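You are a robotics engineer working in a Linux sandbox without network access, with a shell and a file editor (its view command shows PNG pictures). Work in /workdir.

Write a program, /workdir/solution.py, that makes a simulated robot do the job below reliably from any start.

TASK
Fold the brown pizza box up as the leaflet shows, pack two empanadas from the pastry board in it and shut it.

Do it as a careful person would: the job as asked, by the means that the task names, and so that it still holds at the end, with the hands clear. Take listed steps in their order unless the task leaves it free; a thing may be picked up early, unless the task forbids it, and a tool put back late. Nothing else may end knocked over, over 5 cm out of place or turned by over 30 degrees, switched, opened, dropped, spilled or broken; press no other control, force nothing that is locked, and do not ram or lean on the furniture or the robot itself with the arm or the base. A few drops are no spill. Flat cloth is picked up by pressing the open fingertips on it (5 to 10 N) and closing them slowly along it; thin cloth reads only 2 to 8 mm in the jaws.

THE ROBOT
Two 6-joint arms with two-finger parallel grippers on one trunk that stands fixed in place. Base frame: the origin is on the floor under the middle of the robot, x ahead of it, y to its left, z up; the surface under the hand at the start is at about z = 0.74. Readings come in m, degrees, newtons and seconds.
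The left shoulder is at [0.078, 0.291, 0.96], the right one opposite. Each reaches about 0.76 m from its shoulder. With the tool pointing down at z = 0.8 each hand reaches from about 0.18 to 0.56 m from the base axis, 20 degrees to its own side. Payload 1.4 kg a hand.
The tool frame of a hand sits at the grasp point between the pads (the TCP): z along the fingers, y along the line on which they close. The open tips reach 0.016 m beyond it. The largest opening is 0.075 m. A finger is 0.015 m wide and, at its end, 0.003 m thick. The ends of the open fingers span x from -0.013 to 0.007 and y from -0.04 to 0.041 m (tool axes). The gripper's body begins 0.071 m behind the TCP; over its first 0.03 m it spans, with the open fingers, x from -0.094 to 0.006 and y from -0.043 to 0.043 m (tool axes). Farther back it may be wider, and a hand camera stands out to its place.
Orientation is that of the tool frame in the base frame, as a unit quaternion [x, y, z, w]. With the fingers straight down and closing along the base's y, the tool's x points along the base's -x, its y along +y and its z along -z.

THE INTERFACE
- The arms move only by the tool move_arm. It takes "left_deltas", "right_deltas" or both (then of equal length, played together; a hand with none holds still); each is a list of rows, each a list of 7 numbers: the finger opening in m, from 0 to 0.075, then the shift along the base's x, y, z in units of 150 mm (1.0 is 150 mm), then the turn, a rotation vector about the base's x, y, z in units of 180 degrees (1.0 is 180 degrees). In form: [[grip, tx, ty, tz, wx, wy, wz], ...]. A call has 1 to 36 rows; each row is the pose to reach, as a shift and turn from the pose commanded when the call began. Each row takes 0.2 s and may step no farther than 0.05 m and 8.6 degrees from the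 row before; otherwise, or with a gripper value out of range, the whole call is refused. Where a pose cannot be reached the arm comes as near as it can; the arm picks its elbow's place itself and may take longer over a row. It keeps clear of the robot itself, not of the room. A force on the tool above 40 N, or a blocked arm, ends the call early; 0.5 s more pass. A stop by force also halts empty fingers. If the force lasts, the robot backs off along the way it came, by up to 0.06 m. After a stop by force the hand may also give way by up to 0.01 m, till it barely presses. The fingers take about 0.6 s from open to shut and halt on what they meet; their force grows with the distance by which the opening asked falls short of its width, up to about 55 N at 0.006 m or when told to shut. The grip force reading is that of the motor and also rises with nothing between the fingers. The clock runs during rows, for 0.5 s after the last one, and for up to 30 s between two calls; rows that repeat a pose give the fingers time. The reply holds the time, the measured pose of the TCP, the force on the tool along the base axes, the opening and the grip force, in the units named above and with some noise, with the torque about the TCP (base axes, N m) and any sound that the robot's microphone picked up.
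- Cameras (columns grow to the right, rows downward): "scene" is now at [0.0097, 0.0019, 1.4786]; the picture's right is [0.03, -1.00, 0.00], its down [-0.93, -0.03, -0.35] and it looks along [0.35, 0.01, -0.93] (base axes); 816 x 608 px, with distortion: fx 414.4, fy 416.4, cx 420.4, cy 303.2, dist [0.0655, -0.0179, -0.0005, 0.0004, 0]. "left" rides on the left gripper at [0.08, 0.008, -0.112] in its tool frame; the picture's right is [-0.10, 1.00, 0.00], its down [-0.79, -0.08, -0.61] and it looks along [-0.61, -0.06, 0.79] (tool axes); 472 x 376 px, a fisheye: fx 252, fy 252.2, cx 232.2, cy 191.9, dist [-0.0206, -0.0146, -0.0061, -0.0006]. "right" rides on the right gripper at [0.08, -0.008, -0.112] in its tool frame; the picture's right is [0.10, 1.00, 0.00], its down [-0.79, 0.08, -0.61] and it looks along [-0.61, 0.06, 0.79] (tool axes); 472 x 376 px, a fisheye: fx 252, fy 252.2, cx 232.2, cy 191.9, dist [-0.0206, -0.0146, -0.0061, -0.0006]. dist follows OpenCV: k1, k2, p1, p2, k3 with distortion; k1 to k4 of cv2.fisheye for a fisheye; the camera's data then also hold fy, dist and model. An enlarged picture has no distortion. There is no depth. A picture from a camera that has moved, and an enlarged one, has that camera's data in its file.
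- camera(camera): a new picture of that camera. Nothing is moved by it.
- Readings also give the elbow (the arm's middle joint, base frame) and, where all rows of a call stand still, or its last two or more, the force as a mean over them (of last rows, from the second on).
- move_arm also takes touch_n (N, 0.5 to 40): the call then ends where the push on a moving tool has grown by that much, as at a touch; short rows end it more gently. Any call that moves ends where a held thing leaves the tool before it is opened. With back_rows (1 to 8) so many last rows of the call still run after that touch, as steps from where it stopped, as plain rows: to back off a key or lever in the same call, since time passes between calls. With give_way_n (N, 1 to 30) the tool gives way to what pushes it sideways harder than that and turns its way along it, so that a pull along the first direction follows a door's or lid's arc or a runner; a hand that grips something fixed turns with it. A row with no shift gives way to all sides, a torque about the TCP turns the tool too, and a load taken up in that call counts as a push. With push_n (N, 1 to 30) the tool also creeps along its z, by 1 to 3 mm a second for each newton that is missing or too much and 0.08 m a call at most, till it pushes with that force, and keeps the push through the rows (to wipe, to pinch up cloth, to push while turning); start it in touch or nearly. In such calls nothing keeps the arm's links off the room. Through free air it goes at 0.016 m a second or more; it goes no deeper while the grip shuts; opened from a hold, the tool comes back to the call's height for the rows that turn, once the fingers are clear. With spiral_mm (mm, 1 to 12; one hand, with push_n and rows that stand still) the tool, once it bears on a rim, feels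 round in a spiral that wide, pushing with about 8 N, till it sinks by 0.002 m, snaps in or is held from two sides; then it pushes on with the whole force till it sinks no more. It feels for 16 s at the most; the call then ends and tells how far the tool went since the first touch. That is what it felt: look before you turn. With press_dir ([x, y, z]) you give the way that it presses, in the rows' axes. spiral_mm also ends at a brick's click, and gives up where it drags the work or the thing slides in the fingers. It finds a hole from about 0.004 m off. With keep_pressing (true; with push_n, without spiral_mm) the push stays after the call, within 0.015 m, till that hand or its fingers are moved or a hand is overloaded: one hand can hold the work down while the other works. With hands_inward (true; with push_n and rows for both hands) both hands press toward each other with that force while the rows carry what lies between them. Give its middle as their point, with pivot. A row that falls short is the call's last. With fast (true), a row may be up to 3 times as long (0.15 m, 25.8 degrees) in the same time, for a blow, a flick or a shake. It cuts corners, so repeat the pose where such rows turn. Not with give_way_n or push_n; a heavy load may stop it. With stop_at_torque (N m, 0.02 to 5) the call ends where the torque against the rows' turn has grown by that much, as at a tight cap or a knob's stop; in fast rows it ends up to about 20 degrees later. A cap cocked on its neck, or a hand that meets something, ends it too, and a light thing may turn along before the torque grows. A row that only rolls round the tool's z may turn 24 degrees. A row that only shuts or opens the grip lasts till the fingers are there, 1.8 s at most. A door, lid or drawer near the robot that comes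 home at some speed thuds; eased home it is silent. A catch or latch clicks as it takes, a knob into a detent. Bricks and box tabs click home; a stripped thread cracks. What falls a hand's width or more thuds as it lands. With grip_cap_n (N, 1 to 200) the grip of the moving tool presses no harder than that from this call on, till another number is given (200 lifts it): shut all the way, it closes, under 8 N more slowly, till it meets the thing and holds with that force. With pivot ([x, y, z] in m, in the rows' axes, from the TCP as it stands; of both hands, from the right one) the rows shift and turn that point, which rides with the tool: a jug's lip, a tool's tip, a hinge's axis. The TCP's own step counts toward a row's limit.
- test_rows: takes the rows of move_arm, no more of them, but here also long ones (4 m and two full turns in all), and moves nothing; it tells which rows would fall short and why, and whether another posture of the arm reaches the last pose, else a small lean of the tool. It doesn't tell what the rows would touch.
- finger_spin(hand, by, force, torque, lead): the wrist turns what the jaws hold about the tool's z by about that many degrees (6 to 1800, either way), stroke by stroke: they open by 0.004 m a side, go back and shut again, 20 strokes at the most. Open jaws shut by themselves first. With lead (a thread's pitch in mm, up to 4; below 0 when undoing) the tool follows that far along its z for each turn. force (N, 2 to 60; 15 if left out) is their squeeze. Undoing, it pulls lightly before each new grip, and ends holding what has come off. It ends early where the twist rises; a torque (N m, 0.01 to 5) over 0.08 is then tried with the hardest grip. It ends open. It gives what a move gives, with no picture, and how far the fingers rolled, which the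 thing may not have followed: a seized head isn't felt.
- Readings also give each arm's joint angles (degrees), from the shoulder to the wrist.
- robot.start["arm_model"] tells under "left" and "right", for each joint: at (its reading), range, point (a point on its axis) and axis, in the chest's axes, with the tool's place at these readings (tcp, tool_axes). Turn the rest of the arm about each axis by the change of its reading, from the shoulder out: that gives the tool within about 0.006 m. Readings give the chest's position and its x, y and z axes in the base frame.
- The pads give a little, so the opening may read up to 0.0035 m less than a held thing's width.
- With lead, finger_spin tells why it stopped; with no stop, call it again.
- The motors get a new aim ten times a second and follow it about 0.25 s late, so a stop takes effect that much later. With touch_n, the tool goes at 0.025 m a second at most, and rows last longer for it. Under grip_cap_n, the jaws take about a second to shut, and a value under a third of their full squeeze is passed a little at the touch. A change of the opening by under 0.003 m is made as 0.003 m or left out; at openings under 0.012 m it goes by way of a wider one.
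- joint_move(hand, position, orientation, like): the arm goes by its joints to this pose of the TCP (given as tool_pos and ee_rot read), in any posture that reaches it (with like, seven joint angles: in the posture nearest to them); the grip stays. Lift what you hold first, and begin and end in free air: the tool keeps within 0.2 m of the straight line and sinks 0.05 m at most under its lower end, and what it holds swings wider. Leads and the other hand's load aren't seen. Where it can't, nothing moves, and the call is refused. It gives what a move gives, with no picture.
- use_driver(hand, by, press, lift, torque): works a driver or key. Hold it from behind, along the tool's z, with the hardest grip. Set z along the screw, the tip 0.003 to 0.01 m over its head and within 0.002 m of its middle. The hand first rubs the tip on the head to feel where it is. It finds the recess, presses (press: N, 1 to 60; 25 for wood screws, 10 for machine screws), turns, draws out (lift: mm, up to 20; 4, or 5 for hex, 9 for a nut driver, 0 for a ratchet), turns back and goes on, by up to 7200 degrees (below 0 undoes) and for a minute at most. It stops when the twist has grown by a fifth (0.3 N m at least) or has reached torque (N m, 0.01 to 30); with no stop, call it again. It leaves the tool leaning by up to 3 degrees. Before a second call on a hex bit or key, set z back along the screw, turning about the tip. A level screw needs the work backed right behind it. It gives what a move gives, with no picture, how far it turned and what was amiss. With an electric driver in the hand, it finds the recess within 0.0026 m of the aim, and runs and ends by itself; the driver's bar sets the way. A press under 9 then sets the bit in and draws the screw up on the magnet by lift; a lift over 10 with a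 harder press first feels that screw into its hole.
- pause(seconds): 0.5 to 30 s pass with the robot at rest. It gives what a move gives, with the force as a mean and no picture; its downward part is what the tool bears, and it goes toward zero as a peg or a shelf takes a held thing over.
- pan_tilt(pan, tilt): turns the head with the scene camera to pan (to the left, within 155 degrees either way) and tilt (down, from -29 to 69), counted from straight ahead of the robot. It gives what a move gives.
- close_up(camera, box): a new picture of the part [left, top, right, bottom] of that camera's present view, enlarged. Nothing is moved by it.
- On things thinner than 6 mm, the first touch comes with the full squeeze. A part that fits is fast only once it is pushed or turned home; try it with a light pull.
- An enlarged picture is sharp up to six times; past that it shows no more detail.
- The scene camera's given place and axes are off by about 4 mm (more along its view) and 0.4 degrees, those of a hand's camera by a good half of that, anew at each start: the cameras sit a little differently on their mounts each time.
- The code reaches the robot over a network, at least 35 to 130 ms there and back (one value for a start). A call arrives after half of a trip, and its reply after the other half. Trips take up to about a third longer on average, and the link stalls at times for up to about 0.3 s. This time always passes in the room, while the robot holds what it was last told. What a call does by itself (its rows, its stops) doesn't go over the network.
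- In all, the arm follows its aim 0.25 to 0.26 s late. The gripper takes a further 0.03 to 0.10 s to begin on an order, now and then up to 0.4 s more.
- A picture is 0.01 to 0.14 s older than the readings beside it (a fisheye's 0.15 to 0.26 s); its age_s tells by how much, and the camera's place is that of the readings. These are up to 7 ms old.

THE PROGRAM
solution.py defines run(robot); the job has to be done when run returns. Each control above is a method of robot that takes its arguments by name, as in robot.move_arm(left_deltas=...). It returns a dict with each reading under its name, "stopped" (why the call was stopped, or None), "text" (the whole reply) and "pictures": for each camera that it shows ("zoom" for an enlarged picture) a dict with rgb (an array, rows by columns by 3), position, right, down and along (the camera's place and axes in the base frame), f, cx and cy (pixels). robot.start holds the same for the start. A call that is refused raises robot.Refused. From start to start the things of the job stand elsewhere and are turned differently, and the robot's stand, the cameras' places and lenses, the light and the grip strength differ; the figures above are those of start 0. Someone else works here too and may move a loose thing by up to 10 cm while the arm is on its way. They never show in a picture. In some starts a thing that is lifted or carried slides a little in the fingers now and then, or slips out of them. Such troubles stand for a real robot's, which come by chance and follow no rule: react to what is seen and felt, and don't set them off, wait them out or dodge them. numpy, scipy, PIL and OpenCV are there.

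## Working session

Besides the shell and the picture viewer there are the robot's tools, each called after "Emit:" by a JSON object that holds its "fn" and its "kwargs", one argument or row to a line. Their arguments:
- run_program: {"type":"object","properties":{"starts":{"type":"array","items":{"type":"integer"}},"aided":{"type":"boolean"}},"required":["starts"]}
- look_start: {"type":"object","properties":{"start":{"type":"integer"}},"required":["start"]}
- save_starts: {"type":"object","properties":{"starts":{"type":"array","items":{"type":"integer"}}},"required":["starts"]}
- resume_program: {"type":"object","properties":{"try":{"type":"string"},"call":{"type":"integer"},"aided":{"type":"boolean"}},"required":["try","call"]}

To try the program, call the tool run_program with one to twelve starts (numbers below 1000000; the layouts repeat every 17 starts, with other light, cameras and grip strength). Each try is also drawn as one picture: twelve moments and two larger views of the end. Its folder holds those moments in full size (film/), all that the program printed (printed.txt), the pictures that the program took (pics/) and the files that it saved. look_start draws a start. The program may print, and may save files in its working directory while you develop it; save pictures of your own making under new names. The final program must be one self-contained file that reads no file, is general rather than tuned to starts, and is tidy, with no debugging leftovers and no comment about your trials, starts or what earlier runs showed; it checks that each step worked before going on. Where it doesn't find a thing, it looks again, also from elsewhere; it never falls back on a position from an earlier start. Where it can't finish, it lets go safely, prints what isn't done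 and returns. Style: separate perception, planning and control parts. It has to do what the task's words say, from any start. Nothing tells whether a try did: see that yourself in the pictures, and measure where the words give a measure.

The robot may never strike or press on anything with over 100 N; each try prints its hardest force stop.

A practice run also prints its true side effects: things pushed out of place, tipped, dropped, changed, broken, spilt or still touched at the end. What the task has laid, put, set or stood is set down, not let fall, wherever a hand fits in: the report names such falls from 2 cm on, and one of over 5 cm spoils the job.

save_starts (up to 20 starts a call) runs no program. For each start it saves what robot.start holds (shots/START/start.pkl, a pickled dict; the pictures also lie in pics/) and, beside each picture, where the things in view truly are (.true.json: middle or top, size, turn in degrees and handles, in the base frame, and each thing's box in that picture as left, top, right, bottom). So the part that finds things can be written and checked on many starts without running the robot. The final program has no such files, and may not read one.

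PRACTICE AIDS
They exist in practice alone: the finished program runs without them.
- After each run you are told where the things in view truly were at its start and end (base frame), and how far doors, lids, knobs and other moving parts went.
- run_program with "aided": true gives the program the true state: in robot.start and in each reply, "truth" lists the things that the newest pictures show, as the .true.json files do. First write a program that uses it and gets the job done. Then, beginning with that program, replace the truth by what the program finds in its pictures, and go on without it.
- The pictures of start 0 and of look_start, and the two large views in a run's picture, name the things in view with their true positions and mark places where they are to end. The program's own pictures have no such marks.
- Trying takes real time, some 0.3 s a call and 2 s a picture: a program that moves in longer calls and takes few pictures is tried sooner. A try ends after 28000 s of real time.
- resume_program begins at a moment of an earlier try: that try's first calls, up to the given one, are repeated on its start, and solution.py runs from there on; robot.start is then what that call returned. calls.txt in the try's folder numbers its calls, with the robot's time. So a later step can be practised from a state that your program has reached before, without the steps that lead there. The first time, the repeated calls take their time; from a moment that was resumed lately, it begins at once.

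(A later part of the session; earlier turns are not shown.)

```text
truly, parts that move: brown pizza box left back ear turns from 90 (shut) to 0 (open) degrees: 0 at the start, -67.8 to 172 on the way, 89.3 at the end; brown pizza box left side turns from 90 (shut) to 0 (open) degrees: 0 at the start, 0 to 158.2 on the way, 89.7 at the end; brown pizza box back wall turns from 90 (shut) to 0 (open) degrees: -0 at the start, -0.5 to 90.6 on the way, 87.2 at the end; brown pizza box left lid wing turns from 90 (shut) to 0 (open) degrees: 0 at the start, 0 to 172 on the way, 90.1 at the end; brown pizza box left front ear turns from 90 (shut) to 0 (open) degrees: -0 at the start, -67.8 to 172 on the way, 89.5 at the end; brown pizza box lid turns from 90 (shut) to 0 (open) degrees: 0 at the start, -1.1 to 95.4 on the way, 95.4 at the end; brown pizza box front wall turns from 90 (shut) to 0 (open) degrees: -0 at the start, -0.1 to 92.2 on the way, 89.4 at the end; brown pizza box wall top turns from 90 (shut) to 0 (open) degrees: -0 at the start, -0.1 to 97.3 on the way, 82.2 at the end

start 184: the program ran to its end; ended at 1268 s after 1016 calls; force stops 0; side effects: none; picture: runs/125_start184/film.png
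truly, at the start (base frame, m): brown pizza box middle [0.478, 0.168, 0.741], turned -5.0 degrees; empanada middle [0.427, -0.139, 0.769], turned 91.0 degrees; brown pizza box inside top [0.478, 0.17, 0.743], turned -5.0 degrees; empanada middle [0.519, -0.126, 0.769], turned 103.0 degrees; ring nut middle [0.41, -0.49, 0.75], turned 180.0 degrees; brown pizza box left lid wing middle [0.403, 0.37, 0.741], turned to 0.0 degrees (shut 90.0, open 0.0); brown pizza box lid flap middle [0.503, 0.447, 0.741], turned to 0.0 degrees (shut 90.0, open 0.0); new sieve middle [0.51, -0.46, 0.786], turned -90.0 degrees; brown pizza box lid middle [0.495, 0.359, 0.741], turned to 0.0 degrees (shut 90.0, open 0.0); brown pizza box left back ear middle [0.384, 0.275, 0.741], turned to 0.0 degrees (shut 90.0, open 0.0); brown pizza box back wall middle [0.487, 0.266, 0.741], turned to -0.0 degrees (shut 90.0, open 0.0); brown pizza box right lid wing middle [0.588, 0.353, 0.741], turned to 0.0 degrees (shut 90.0, open 0.0); rusty sieve middle [0.62, -0.38, 0.786], turned -90.0 degrees; brown pizza box left side middle [0.375, 0.178, 0.741], turned to 0.0 degrees (shut 90.0, open 0.0); brown pizza box right back ear middle [0.589, 0.256, 0.741], turned to 0.0 degrees (shut 90.0, open 0.0); pastry board middle [0.473, -0.133, 0.747], turned 98.0 degrees
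truly, at the end (base frame, m): brown pizza box middle [0.432, 0.06, 0.741], turned -7.0 degrees; brown pizza box inside top [0.433, 0.062, 0.743], turned -7.0 degrees; ring nut middle [0.41, -0.49, 0.75], turned 180.0 degrees; new sieve middle [0.51, -0.46, 0.786], turned -90.0 degrees; brown pizza box left back ear middle [0.385, 0.14, 0.763], turned to 89.3 degrees (shut 90.0, open 0.0); rusty sieve middle [0.62, -0.38, 0.786], turned -90.0 degrees; brown pizza box back wall middle [0.442, 0.137, 0.763], turned to 87.3 degrees (shut 90.0, open 0.0); brown pizza box left lid wing middle [0.357, 0.074, 0.765], turned to 90.3 degrees (shut 90.0, open 0.0); brown pizza box left side middle [0.351, 0.07, 0.763], turned to 89.7 degrees (shut 90.0, open 0.0)
truly, parts that move: brown pizza box left lid wing turns from 90 (shut) to 0 (open) degrees: 0 at the start, 0 to 172 on the way, 90.3 at the end; brown pizza box lid flap turns from 90 (shut) to 0 (open) degrees: 0 at the start, 0 to 110.7 on the way, 84.2 at the end; brown pizza box lid turns from 90 (shut) to 0 (open) degrees: 0 at the start, -1.6 to 95.4 on the way, 95.4 at the end; brown pizza box left back ear turns from 90 (shut) to 0 (open) degrees: 0 at the start, -37.2 to 172 on the way, 89.3 at the end; brown pizza box back wall turns from 90 (shut) to 0 (open) degrees: -0 at the start, -0.5 to 90.6 on the way, 87.3 at the end; brown pizza box right lid wing turns from 90 (shut) to 0 (open) degrees: 0 at the start, 0 to 172 on the way, 90.9 at the end; brown pizza box left side turns from 90 (shut) to 0 (open) degrees: 0 at the start, 0 to 149.5 on the way, 89.7 at the end; brown pizza box right back ear turns from 90 (shut) to 0 (open) degrees: 0 at the start, -65 to 172 on the way, 89.3 at the end

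start 185: the program ran to its end; ended at 1161 s after 915 calls; force stops 1, the hardest at 40 N; side effects: none; picture: runs/125_start185/film.png
truly, at the start (base frame, m): brown pizza box middle [0.442, 0.24, 0.741], turned 3.0 degrees; empanada middle [0.508, -0.105, 0.769], turned -30.0 degrees; brown pizza box inside top [0.442, 0.241, 0.743], turned 3.0 degrees; empanada middle [0.562, -0.028, 0.769], turned -42.0 degrees; ring nut middle [0.36, -0.39, 0.75], turned 180.0 degrees; new sieve middle [0.46, -0.36, 0.786], turned -90.0 degrees; brown pizza box left lid wing middle [0.34, 0.429, 0.741], turned to 0.0 degrees (shut 90.0, open 0.0); brown pizza box lid flap middle [0.429, 0.519, 0.741], turned to 0.0 degrees (shut 90.0, open 0.0); brown pizza box lid middle [0.433, 0.431, 0.741], turned to 0.0 degrees (shut 90.0, open 0.0); brown pizza box left back ear middle [0.335, 0.332, 0.741], turned to 0.0 degrees (shut 90.0, open 0.0); brown pizza box right lid wing middle [0.526, 0.438, 0.741], turned to 0.0 degrees (shut 90.0, open 0.0); brown pizza box back wall middle [0.437, 0.338, 0.741], turned to -0.0 degrees (shut 90.0, open 0.0); rusty sieve middle [0.57, -0.28, 0.786], turned -90.0 degrees; scrap tray middle [0.46, -0.7, 0.755], turned -90.0 degrees; brown pizza box left side middle [0.339, 0.234, 0.741], turned to 0.0 degrees (shut 90.0, open 0.0); brown pizza box right back ear middle [0.54, 0.342, 0.741], turned to 0.0 degrees (shut 90.0, open 0.0)
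truly, at the end (base frame, m): brown pizza box middle [0.394, 0.091, 0.741], turned -8.0 degrees; empanada middle [0.424, 0.084, 0.758], turned 82.0 degrees; brown pizza box inside top [0.394, 0.092, 0.743], turned -8.0 degrees; empanada middle [0.36, 0.097, 0.758], turned 79.0 degrees; ring nut middle [0.36, -0.39, 0.75], turned 180.0 degrees; new sieve middle [0.46, -0.36, 0.786], turned -90.0 degrees; brown pizza box left back ear middle [0.348, 0.171, 0.763], turned to 89.4 degrees (shut 90.0, open 0.0); brown pizza box back wall middle [0.405, 0.167, 0.763], turned to 87.6 degrees (shut 90.0, open 0.0); rusty sieve middle [0.57, -0.28, 0.786], turned -90.0 degrees; scrap tray middle [0.46, -0.7, 0.755], turned -90.0 degrees; brown pizza box left lid wing middle [0.319, 0.106, 0.765], turned to 91.5 degrees (shut 90.0, open 0.0); brown pizza box left side middle [0.313, 0.102, 0.763], turned to 89.6 degrees (shut 90.0, open 0.0); brown pizza box right back ear middle [0.461, 0.155, 0.763], turned to 89.4 degrees (shut 90.0, open 0.0); brown pizza box lid middle [0.395, 0.097, 0.781], turned to 95.0 degrees (shut 90.0, open 0.0)
truly, parts that move: brown pizza box left lid wing turns from 90 (shut) to 0 (open) degrees: 0 at the start, 0 to 172 on the way, 91.5 at the end; brown pizza box lid flap turns from 90 (shut) to 0 (open) degrees: 0 at the start, 0 to 109.5 on the way, 84.7 at the end; brown pizza box lid turns from 90 (shut) to 0 (open) degrees: 0 at the start, -0.9 to 95 on the way, 95 at the end; brown pizza box left back ear turns from 90 (shut) to 0 (open) degrees: 0 at the start, -67.4 to 172 on the way, 89.4 at the end; brown pizza box right lid wing turns from 90 (shut) to 0 (open) degrees: 0 at the start, 0 to 172 on the way, 92.6 at the end; brown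 pizza box back wall turns from 90 (shut) to 0 (open) degrees: -0 at the start, -0.2 to 90.6 on the way, 87.6 at the end; brown pizza box left side turns from 90 (shut) to 0 (open) degrees: 0 at the start, 0 to 158.5 on the way, 89.6 at the end; brown pizza box right back ear turns from 90 (shut) to 0 (open) degrees: 0 at the start, -62 to 172 on the way, 89.4 at the end

start 186: the program ran to its end; ended at 1262 s after 967 calls; force stops 0; side effects: none; picture: runs/125_start186/film.png
truly, at the start (base frame, m): brown pizza box middle [0.387, 0.152, 0.741], turned -6.0 degrees; empanada middle [0.333, -0.188, 0.769], turned 117.0 degrees; brown pizza box inside top [0.387, 0.153, 0.743], turned -6.0 degrees; empanada middle [0.41, -0.136, 0.769], turned 129.0 degrees; pastry board middle [0.372, -0.162, 0.747], turned 124.0 degrees; brown pizza box left side middle [0.285, 0.163, 0.741], turned to 0.0 degrees (shut 90.0, open 0.0); brown pizza box left front ear middle [0.274, 0.063, 0.741], turned to -0.0 degrees (shut 90.0, open 0.0); brown pizza box front wall middle [0.377, 0.054, 0.741], turned to -0.0 degrees (shut 90.0, open 0.0); brown pizza box left back ear middle [0.295, 0.26, 0.741], turned to 0.0 degrees (shut 90.0, open 0.0); brown pizza box wall top middle [0.374, 0.029, 0.741], turned to -0.0 degrees (shut 90.0, open 0.0); rusty sieve middle [0.47, -0.38, 0.786], turned -90.0 degrees; brown pizza box back wall middle [0.398, 0.249, 0.741], turned to -0.0 degrees (shut 90.0, open 0.0); brown pizza box inner wall middle [0.372, 0.005, 0.741], turned to 0.0 degrees (shut 90.0, open 0.0); brown pizza box right side middle [0.49, 0.141, 0.741], turned to 0.0 degrees (shut 90.0, open 0.0); brown pizza box right front ear middle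 [0.479, 0.041, 0.741], turned to -0.0 degrees (shut 90.0, open 0.0); new sieve middle [0.36, -0.46, 0.786], turned -90.0 degrees
truly, at the end (base frame, m): brown pizza box middle [0.382, 0.079, 0.741], turned -8.0 degrees; brown pizza box inside top [0.383, 0.081, 0.743], turned -8.0 degrees; new sieve middle [0.36, -0.46, 0.786], turned -90.0 degrees; ring nut middle [0.26, -0.49, 0.75], turned 180.0 degrees; rusty sieve middle [0.47, -0.38, 0.786], turned -90.0 degrees; brown pizza box left back ear middle [0.336, 0.159, 0.763], turned to 90.3 degrees (shut 90.0, open 0.0); brown pizza box back wall middle [0.393, 0.156, 0.763], turned to 87.7 degrees (shut 90.0, open 0.0); pastry board middle [0.372, -0.162, 0.747], turned 124.0 degrees; brown pizza box left lid wing middle [0.307, 0.094, 0.765], turned to 90.8 degrees (shut 90.0, open 0.0); brown pizza box left side middle [0.301, 0.09, 0.763], turned to 89.6 degrees (shut 90.0, open 0.0); brown pizza box right back ear middle [0.449, 0.143, 0.763], turned to 90.3 degrees (shut 90.0, open 0.0); scrap tray middle [0.36, -0.8, 0.755], turned -90.0 degrees; brown pizza box lid middle [0.383, 0.086, 0.781], turned to 95.0 degrees (shut 90.0, open 0.0)
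truly, parts that move: brown pizza box left side turns from 90 (shut) to 0 (open) degrees: 0 at the start, 0 to 159 on the way, 89.6 at the end; brown pizza box left front ear turns from 90 (shut) to 0 (open) degrees: -0 at the start, -72 to 170.2 on the way, 89.6 at the end; brown pizza box front wall turns from 90 (shut) to 0 (open) degrees: -0 at the start, -0 to 92.7 on the way, 89.5 at the end; brown pizza box left back ear turns from 90 (shut) to 0 (open) degrees: 0 at the start, -71.9 to 172 on the way, 90.3 at the end; brown pizza box wall top turns from 90 (shut) to 0 (open) degrees: -0 at the start, -0.1 to 81 on the way, 78.1 at the end; brown pizza box back wall turns from 90 (shut) to 0 (open) degrees: -0 at the start, -0.3 to 90.6 on the way, 87.7 at the end; brown pizza box inner wall turns from 90 (shut) to 0 (open) degrees: 0 at the start, 0 to 108.8 on the way, 100.7 at the end; brown pizza box right side turns from 90 (shut) to 0 (open) degrees: 0 at the start, 0 to 149.3 on the way, 89.6 at the end

start 190: the program ran to its end; ended at 1184 s after 936 calls; force stops 0; side effects: none; picture: runs/125_start190/film.png
truly, at the start (base frame, m): brown pizza box middle [0.393, 0.173, 0.741], turned -12.0 degrees; empanada middle [0.413, -0.222, 0.769], turned -37.0 degrees; brown pizza box inside top [0.393, 0.175, 0.743], turned -12.0 degrees; empanada middle [0.475, -0.153, 0.769], turned -49.0 degrees; brown pizza box left front ear middle [0.272, 0.096, 0.741], turned to -0.0 degrees (shut 90.0, open 0.0); brown pizza box front wall middle [0.373, 0.077, 0.741], turned to -0.0 degrees (shut 90.0, open 0.0); brown pizza box wall top middle [0.368, 0.053, 0.741], turned to -0.0 degrees (shut 90.0, open 0.0); brown pizza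 box left side middle [0.292, 0.195, 0.741], turned to 0.0 degrees (shut 90.0, open 0.0); brown pizza box inner wall middle [0.363, 0.029, 0.741], turned to 0.0 degrees (shut 90.0, open 0.0); brown pizza box right front ear middle [0.473, 0.054, 0.741], turned to -0.0 degrees (shut 90.0, open 0.0); ring nut middle [0.31, -0.49, 0.75], turned 180.0 degrees; brown pizza box left back ear middle [0.313, 0.29, 0.741], turned to 0.0 degrees (shut 90.0, open 0.0); new sieve middle [0.41, -0.46, 0.786], turned -90.0 degrees; brown pizza box right side middle [0.494, 0.152, 0.741], turned to 0.0 degrees (shut 90.0, open 0.0); brown pizza box back wall middle [0.413, 0.27, 0.741], turned to -0.0 degrees (shut 90.0, open 0.0); brown pizza box right back ear middle [0.514, 0.248, 0.741], turned to 0.0 degrees (shut 90.0, open 0.0)
truly, at the end (base frame, m): brown pizza box middle [0.408, 0.096, 0.741], turned 1.0 degrees; brown pizza box inside top [0.408, 0.097, 0.743], turned 1.0 degrees; ring nut middle [0.31, -0.49, 0.75], turned 180.0 degrees; new sieve middle [0.41, -0.46, 0.786], turned -90.0 degrees; rusty sieve middle [0.52, -0.38, 0.786], turned -90.0 degrees; brown pizza box left back ear middle [0.349, 0.168, 0.763], turned to 89.3 degrees (shut 90.0, open 0.0); brown pizza box back wall middle [0.407, 0.173, 0.763], turned to 87.4 degrees (shut 90.0, open 0.0); pastry board middle [0.444, -0.187, 0.747], turned -42.0 degrees; brown pizza box right back ear middle [0.464, 0.17, 0.763], turned to 89.3 degrees (shut 90.0, open 0.0); brown pizza box left lid wing middle [0.331, 0.1, 0.765], turned to 90.5 degrees (shut 90.0, open 0.0); brown pizza box left side middle [0.326, 0.095, 0.763], turned to 89.6 degrees (shut 90.0, open 0.0); brown pizza box lid middle [0.407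, 0.103, 0.781], turned to 95.2 degrees (shut 90.0, open 0.0); scrap tray middle [0.41, -0.8, 0.755], turned -90.0 degrees
truly, parts that move: brown pizza box left front ear turns from 90 (shut) to 0 (open) degrees: -0 at the start, -74.9 to 171.6 on the way, 89.5 at the end; brown pizza box front wall turns from 90 (shut) to 0 (open) degrees: -0 at the start, -0.1 to 91.4 on the way, 89.4 at the end; brown pizza box wall top turns from 90 (shut) to 0 (open) degrees: -0 at the start, -0.1 to 98.4 on the way, 79.7 at the end; brown pizza box left side turns from 90 (shut) to 0 (open) degrees: 0 at the start, 0 to 160.1 on the way, 89.6 at the end; brown pizza box inner wall turns from 90 (shut) to 0 (open) degrees: 0 at the start, 0 to 106.2 on the way, 99.1 at the end; brown pizza box right front ear turns from 90 (shut) to 0 (open) degrees: -0 at the start, -32.4 to 169.6 on the way, 89.5 at the end; brown pizza box left back ear turns from 90 (shut) to 0 (open) degrees: 0 at the start, -74.9 to 171.6 on the way, 89.3 at the end; brown pizza box right side turns from 90 (shut) to 0 (open) degrees: 0 at the start, 0 to 148 on the way, 89.6 at the end

start 192: the program ran to its end; ended at 1449 s after 1114 calls; force stops 0; side effects: none; picture: runs/125_start192/film.png
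truly, at the start (base frame, m): brown pizza box middle [0.465, 0.065, 0.741], turned -13.0 degrees; empanada middle [0.547, -0.222, 0.769], turned -75.0 degrees; brown pizza box inside top [0.466, 0.067, 0.743], turned -13.0 degrees; empanada middle [0.639, -0.206, 0.769], turned -87.0 degrees; ring nut middle [0.41, -0.49, 0.75], turned 180.0 degrees; new sieve middle [0.51, -0.46, 0.786], turned -90.0 degrees; brown pizza box left lid wing middle [0.418, 0.275, 0.741], turned to 0.0 degrees (shut 90.0, open 0.0); brown pizza box lid flap middle [0.529, 0.338, 0.741], turned to 0.0 degrees (shut 90.0, open 0.0); brown pizza box left back ear middle [0.387, 0.184, 0.741], turned to 0.0 degrees (shut 90.0, open 0.0); scrap tray middle [0.51, -0.8, 0.755], turned -90.0 degrees; brown pizza box lid middle [0.509, 0.252, 0.741], turned to 0.0 degrees (shut 90.0, open 0.0); rusty sieve middle [0.62, -0.38, 0.786], turned -90.0 degrees; brown pizza box back wall middle [0.488, 0.161, 0.741], turned to -0.0 degrees (shut 90.0, open 0.0); brown pizza box left side middle [0.365, 0.089, 0.741], turned to 0.0 degrees (shut 90.0, open 0.0)
truly, at the end (base frame, m): brown pizza box middle [0.457, 0.074, 0.741], turned -10.0 degrees; brown pizza box inside top [0.457, 0.076, 0.743], turned -10.0 degrees; empanada middle [0.426, 0.083, 0.758], turned -105.0 degrees; ring nut middle [0.41, -0.49, 0.75], turned 180.0 degrees; new sieve middle [0.51, -0.46, 0.786], turned -90.0 degrees; brown pizza box left back ear middle [0.414, 0.157, 0.763], turned to 89.4 degrees (shut 90.0, open 0.0); rusty sieve middle [0.62, -0.38, 0.786], turned -90.0 degrees; brown pizza box back wall middle [0.471, 0.15, 0.763], turned to 87.2 degrees (shut 90.0, open 0.0); brown pizza box left lid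 wing middle [0.382, 0.093, 0.765], turned to 90.3 degrees (shut 90.0, open 0.0); brown pizza box left side middle [0.376, 0.089, 0.763], turned to 89.7 degrees (shut 90.0, open 0.0)
truly, parts that move: brown pizza box left lid wing turns from 90 (shut) to 0 (open) degrees: 0 at the start, 0 to 172 on the way, 90.3 at the end; brown pizza box lid flap turns from 90 (shut) to 0 (open) degrees: 0 at the start, 0 to 109.6 on the way, 83.9 at the end; brown pizza box left back ear turns from 90 (shut) to 0 (open) degrees: 0 at the start, -38.4 to 172 on the way, 89.4 at the end; brown pizza box lid turns from 90 (shut) to 0 (open) degrees: 0 at the start, -1.9 to 95.4 on the way, 95.4 at the end; brown pizza box back wall turns from 90 (shut) to 0 (open) degrees: -0 at the start, -0.3 to 90.6 on the way, 87.2 at the end; brown pizza box left side turns from 90 (shut) to 0 (open) degrees: 0 at the start, 0 to 149.8 on the way, 89.7 at the end; brown pizza box right lid wing turns from 90 (shut) to 0 (open) degrees: 0 at the start, 0 to 172 on the way, 90.7 at the end; brown pizza box right back ear turns from 90 (shut) to 0 (open) degrees: 0 at the start, -30.3 to 170.3 on the way, 89.4 at the end

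start 204: the program ran to its end; ended at 1327 s after 986 calls; force stops 1, the hardest at 40 N; side effects: none; picture: runs/125_start204/film.png
truly, at the start (base frame, m): brown pizza box middle [0.261, 0.141, 0.741], turned -39.0 degrees; empanada middle [0.296, -0.126, 0.769], turned -121.0 degrees; brown pizza box inside top [0.262, 0.142, 0.743], turned -39.0 degrees; empanada middle [0.372, -0.18, 0.769], turned -133.0 degrees; brown pizza box right side middle [0.342, 0.076, 0.741], turned to 0.0 degrees (shut 90.0, open 0.0); brown pizza box back wall middle [0.323, 0.217, 0.741], turned to -0.0 degrees (shut 90.0, open 0.0); brown pizza box right back ear middle [0.403, 0.152, 0.741], turned to 0.0 degrees (shut 90.0, open 0.0); new sieve middle [0.31, -0.41, 0.786], turned -90.0 degrees; brown pizza box front wall middle [0.2, 0.064, 0.741], turned to -0.0 degrees (shut 90.0, open 0.0); brown pizza box right front ear middle [0.279, -0.002, 0.741], turned to -0.0 degrees (shut 90.0, open 0.0); brown pizza box wall top middle [0.184, 0.045, 0.741], turned to 0.0 degrees (shut 90.0, open 0.0); brown pizza box left side middle [0.181, 0.205, 0.741], turned to 0.0 degrees (shut 90.0, open 0.0); ring nut middle [0.21, -0.44, 0.75], turned 180.0 degrees; brown pizza box left back ear middle [0.242, 0.281, 0.741], turned to 0.0 degrees (shut 90.0, open 0.0); brown pizza box lid middle [0.381, 0.29, 0.741], turned to 0.0 degrees (shut 90.0, open 0.0); brown pizza box right lid wing middle [0.456, 0.233, 0.741], turned to 0.0 degrees (shut 90.0, open 0.0)
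truly, at the end (base frame, m): brown pizza box middle [0.373, 0.071, 0.742], turned -7.0 degrees; empanada middle [0.296, -0.126, 0.769], turned -121.0 degrees; brown pizza box inside top [0.373, 0.073, 0.743], turned -7.0 degrees; empanada middle [0.372, -0.18, 0.769], turned -133.0 degrees; new sieve middle [0.31, -0.41, 0.786], turned -90.0 degrees; ring nut middle [0.21, -0.44, 0.75], turned 180.0 degrees; rusty sieve middle [0.42, -0.33, 0.786], turned -90.0 degrees; brown pizza box lid flap middle [0.406, 0.334, 0.758], turned to 80.7 degrees (shut 90.0, open 0.0); brown pizza box left lid wing middle [0.323, 0.273, 0.758], turned to 96.4 degrees (shut 90.0, open 0.0); brown pizza box lid middle [0.397, 0.261, 0.741], turned to 0.0 degrees (shut 90.0, open 0.0); brown pizza box right lid wing middle [0.473, 0.254, 0.758], turned to 91.4 degrees (shut 90.0, open 0.0); brown pizza box left back ear middle [0.326, 0.151, 0.763], turned to 88.5 degrees (shut 90.0, open 0.0); scrap tray middle [0.31, -0.75, 0.755], turned -90.0 degrees; brown pizza box back wall middle [0.385, 0.169, 0.742], turned to -0.0 degrees (shut 90.0, open 0.0); pastry board middle [0.334, -0.153, 0.747], turned -126.0 degrees; brown pizza box right back ear middle [0.44, 0.138, 0.763], turned to 86.4 degrees (shut 90.0, open 0.0)
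truly, parts that move: brown pizza box right side turns from 90 (shut) to 0 (open) degrees: 0 at the start, 0 to 149 on the way, 88.8 at the end; brown pizza box back wall turns from 90 (shut) to 0 (open) degrees: -0 at the start, -0.3 to 3.9 on the way, -0 at the end; brown pizza box right back ear turns from 90 (shut) to 0 (open) degrees: 0 at the start, -36.2 to 169.5 on the way, 86.4 at the end; brown pizza box front wall turns from 90 (shut) to 0 (open) degrees: -0 at the start, -0.1 to 93.2 on the way, 89.3 at the end; brown pizza box right front ear turns from 90 (shut) to 0 (open) degrees: -0 at the start, -36.3 to 170.9 on the way, 89.5 at the end; brown pizza box wall top turns from 90 (shut) to 0 (open) degrees: 0 at the start, 0 to 97.6 on the way, 83.9 at the end; brown pizza box left side turns from 90 (shut) to 0 (open) degrees: 0 at the start, 0 to 160.2 on the way, 90.2 at the end; brown pizza box left back ear turns from 90 (shut) to 0 (open) degrees: 0 at the start, -76 to 172 on the way, 88.5 at the end
Gave up: could not bend the lid's flap up. Not done: bend the lid's flap up; crease the back wall; pack two empanadas; shut the lid.
```

```bash
cd /workdir && ls runs | tail -30 && wc -l src/*.py && cat runs/125_start180/printed.txt && cat runs/125_start204/printed.txt && cat runs/125_start178/printed.txt
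```

```text
121_start162
121_start163
121_start164
121_start170
122_start160
123_start165
123_start166
123_start167
123_start168
123_start169
123_start171
123_start172
123_start174
123_start175
123_start176
123_start177
123_start187
124_start175
125_start178
125_start179
125_start180
125_start181
125_start182
125_start183
125_start184
125_start185
125_start186
125_start190
125_start192
125_start204
   204 src/a_base.py
   480 src/b_perception.py
   150 src/c_kinematics.py
   308 src/d_control.py
   141 src/d_eyes.py
   827 src/e_strokes.py
   191 src/f_planning.py
   569 src/g_job.py
  2870 total
Gave up: could not bend the lid's flap up. Not done: bend the lid's flap up; crease the back wall; pack two empanadas; shut the lid.
Gave up: could not bend the lid's flap up. Not done: bend the lid's flap up; crease the back wall; pack two empanadas; shut the lid.
Gave up: could not crease the back wall. Not done: crease the back wall; pack two empanadas; shut the lid.
```

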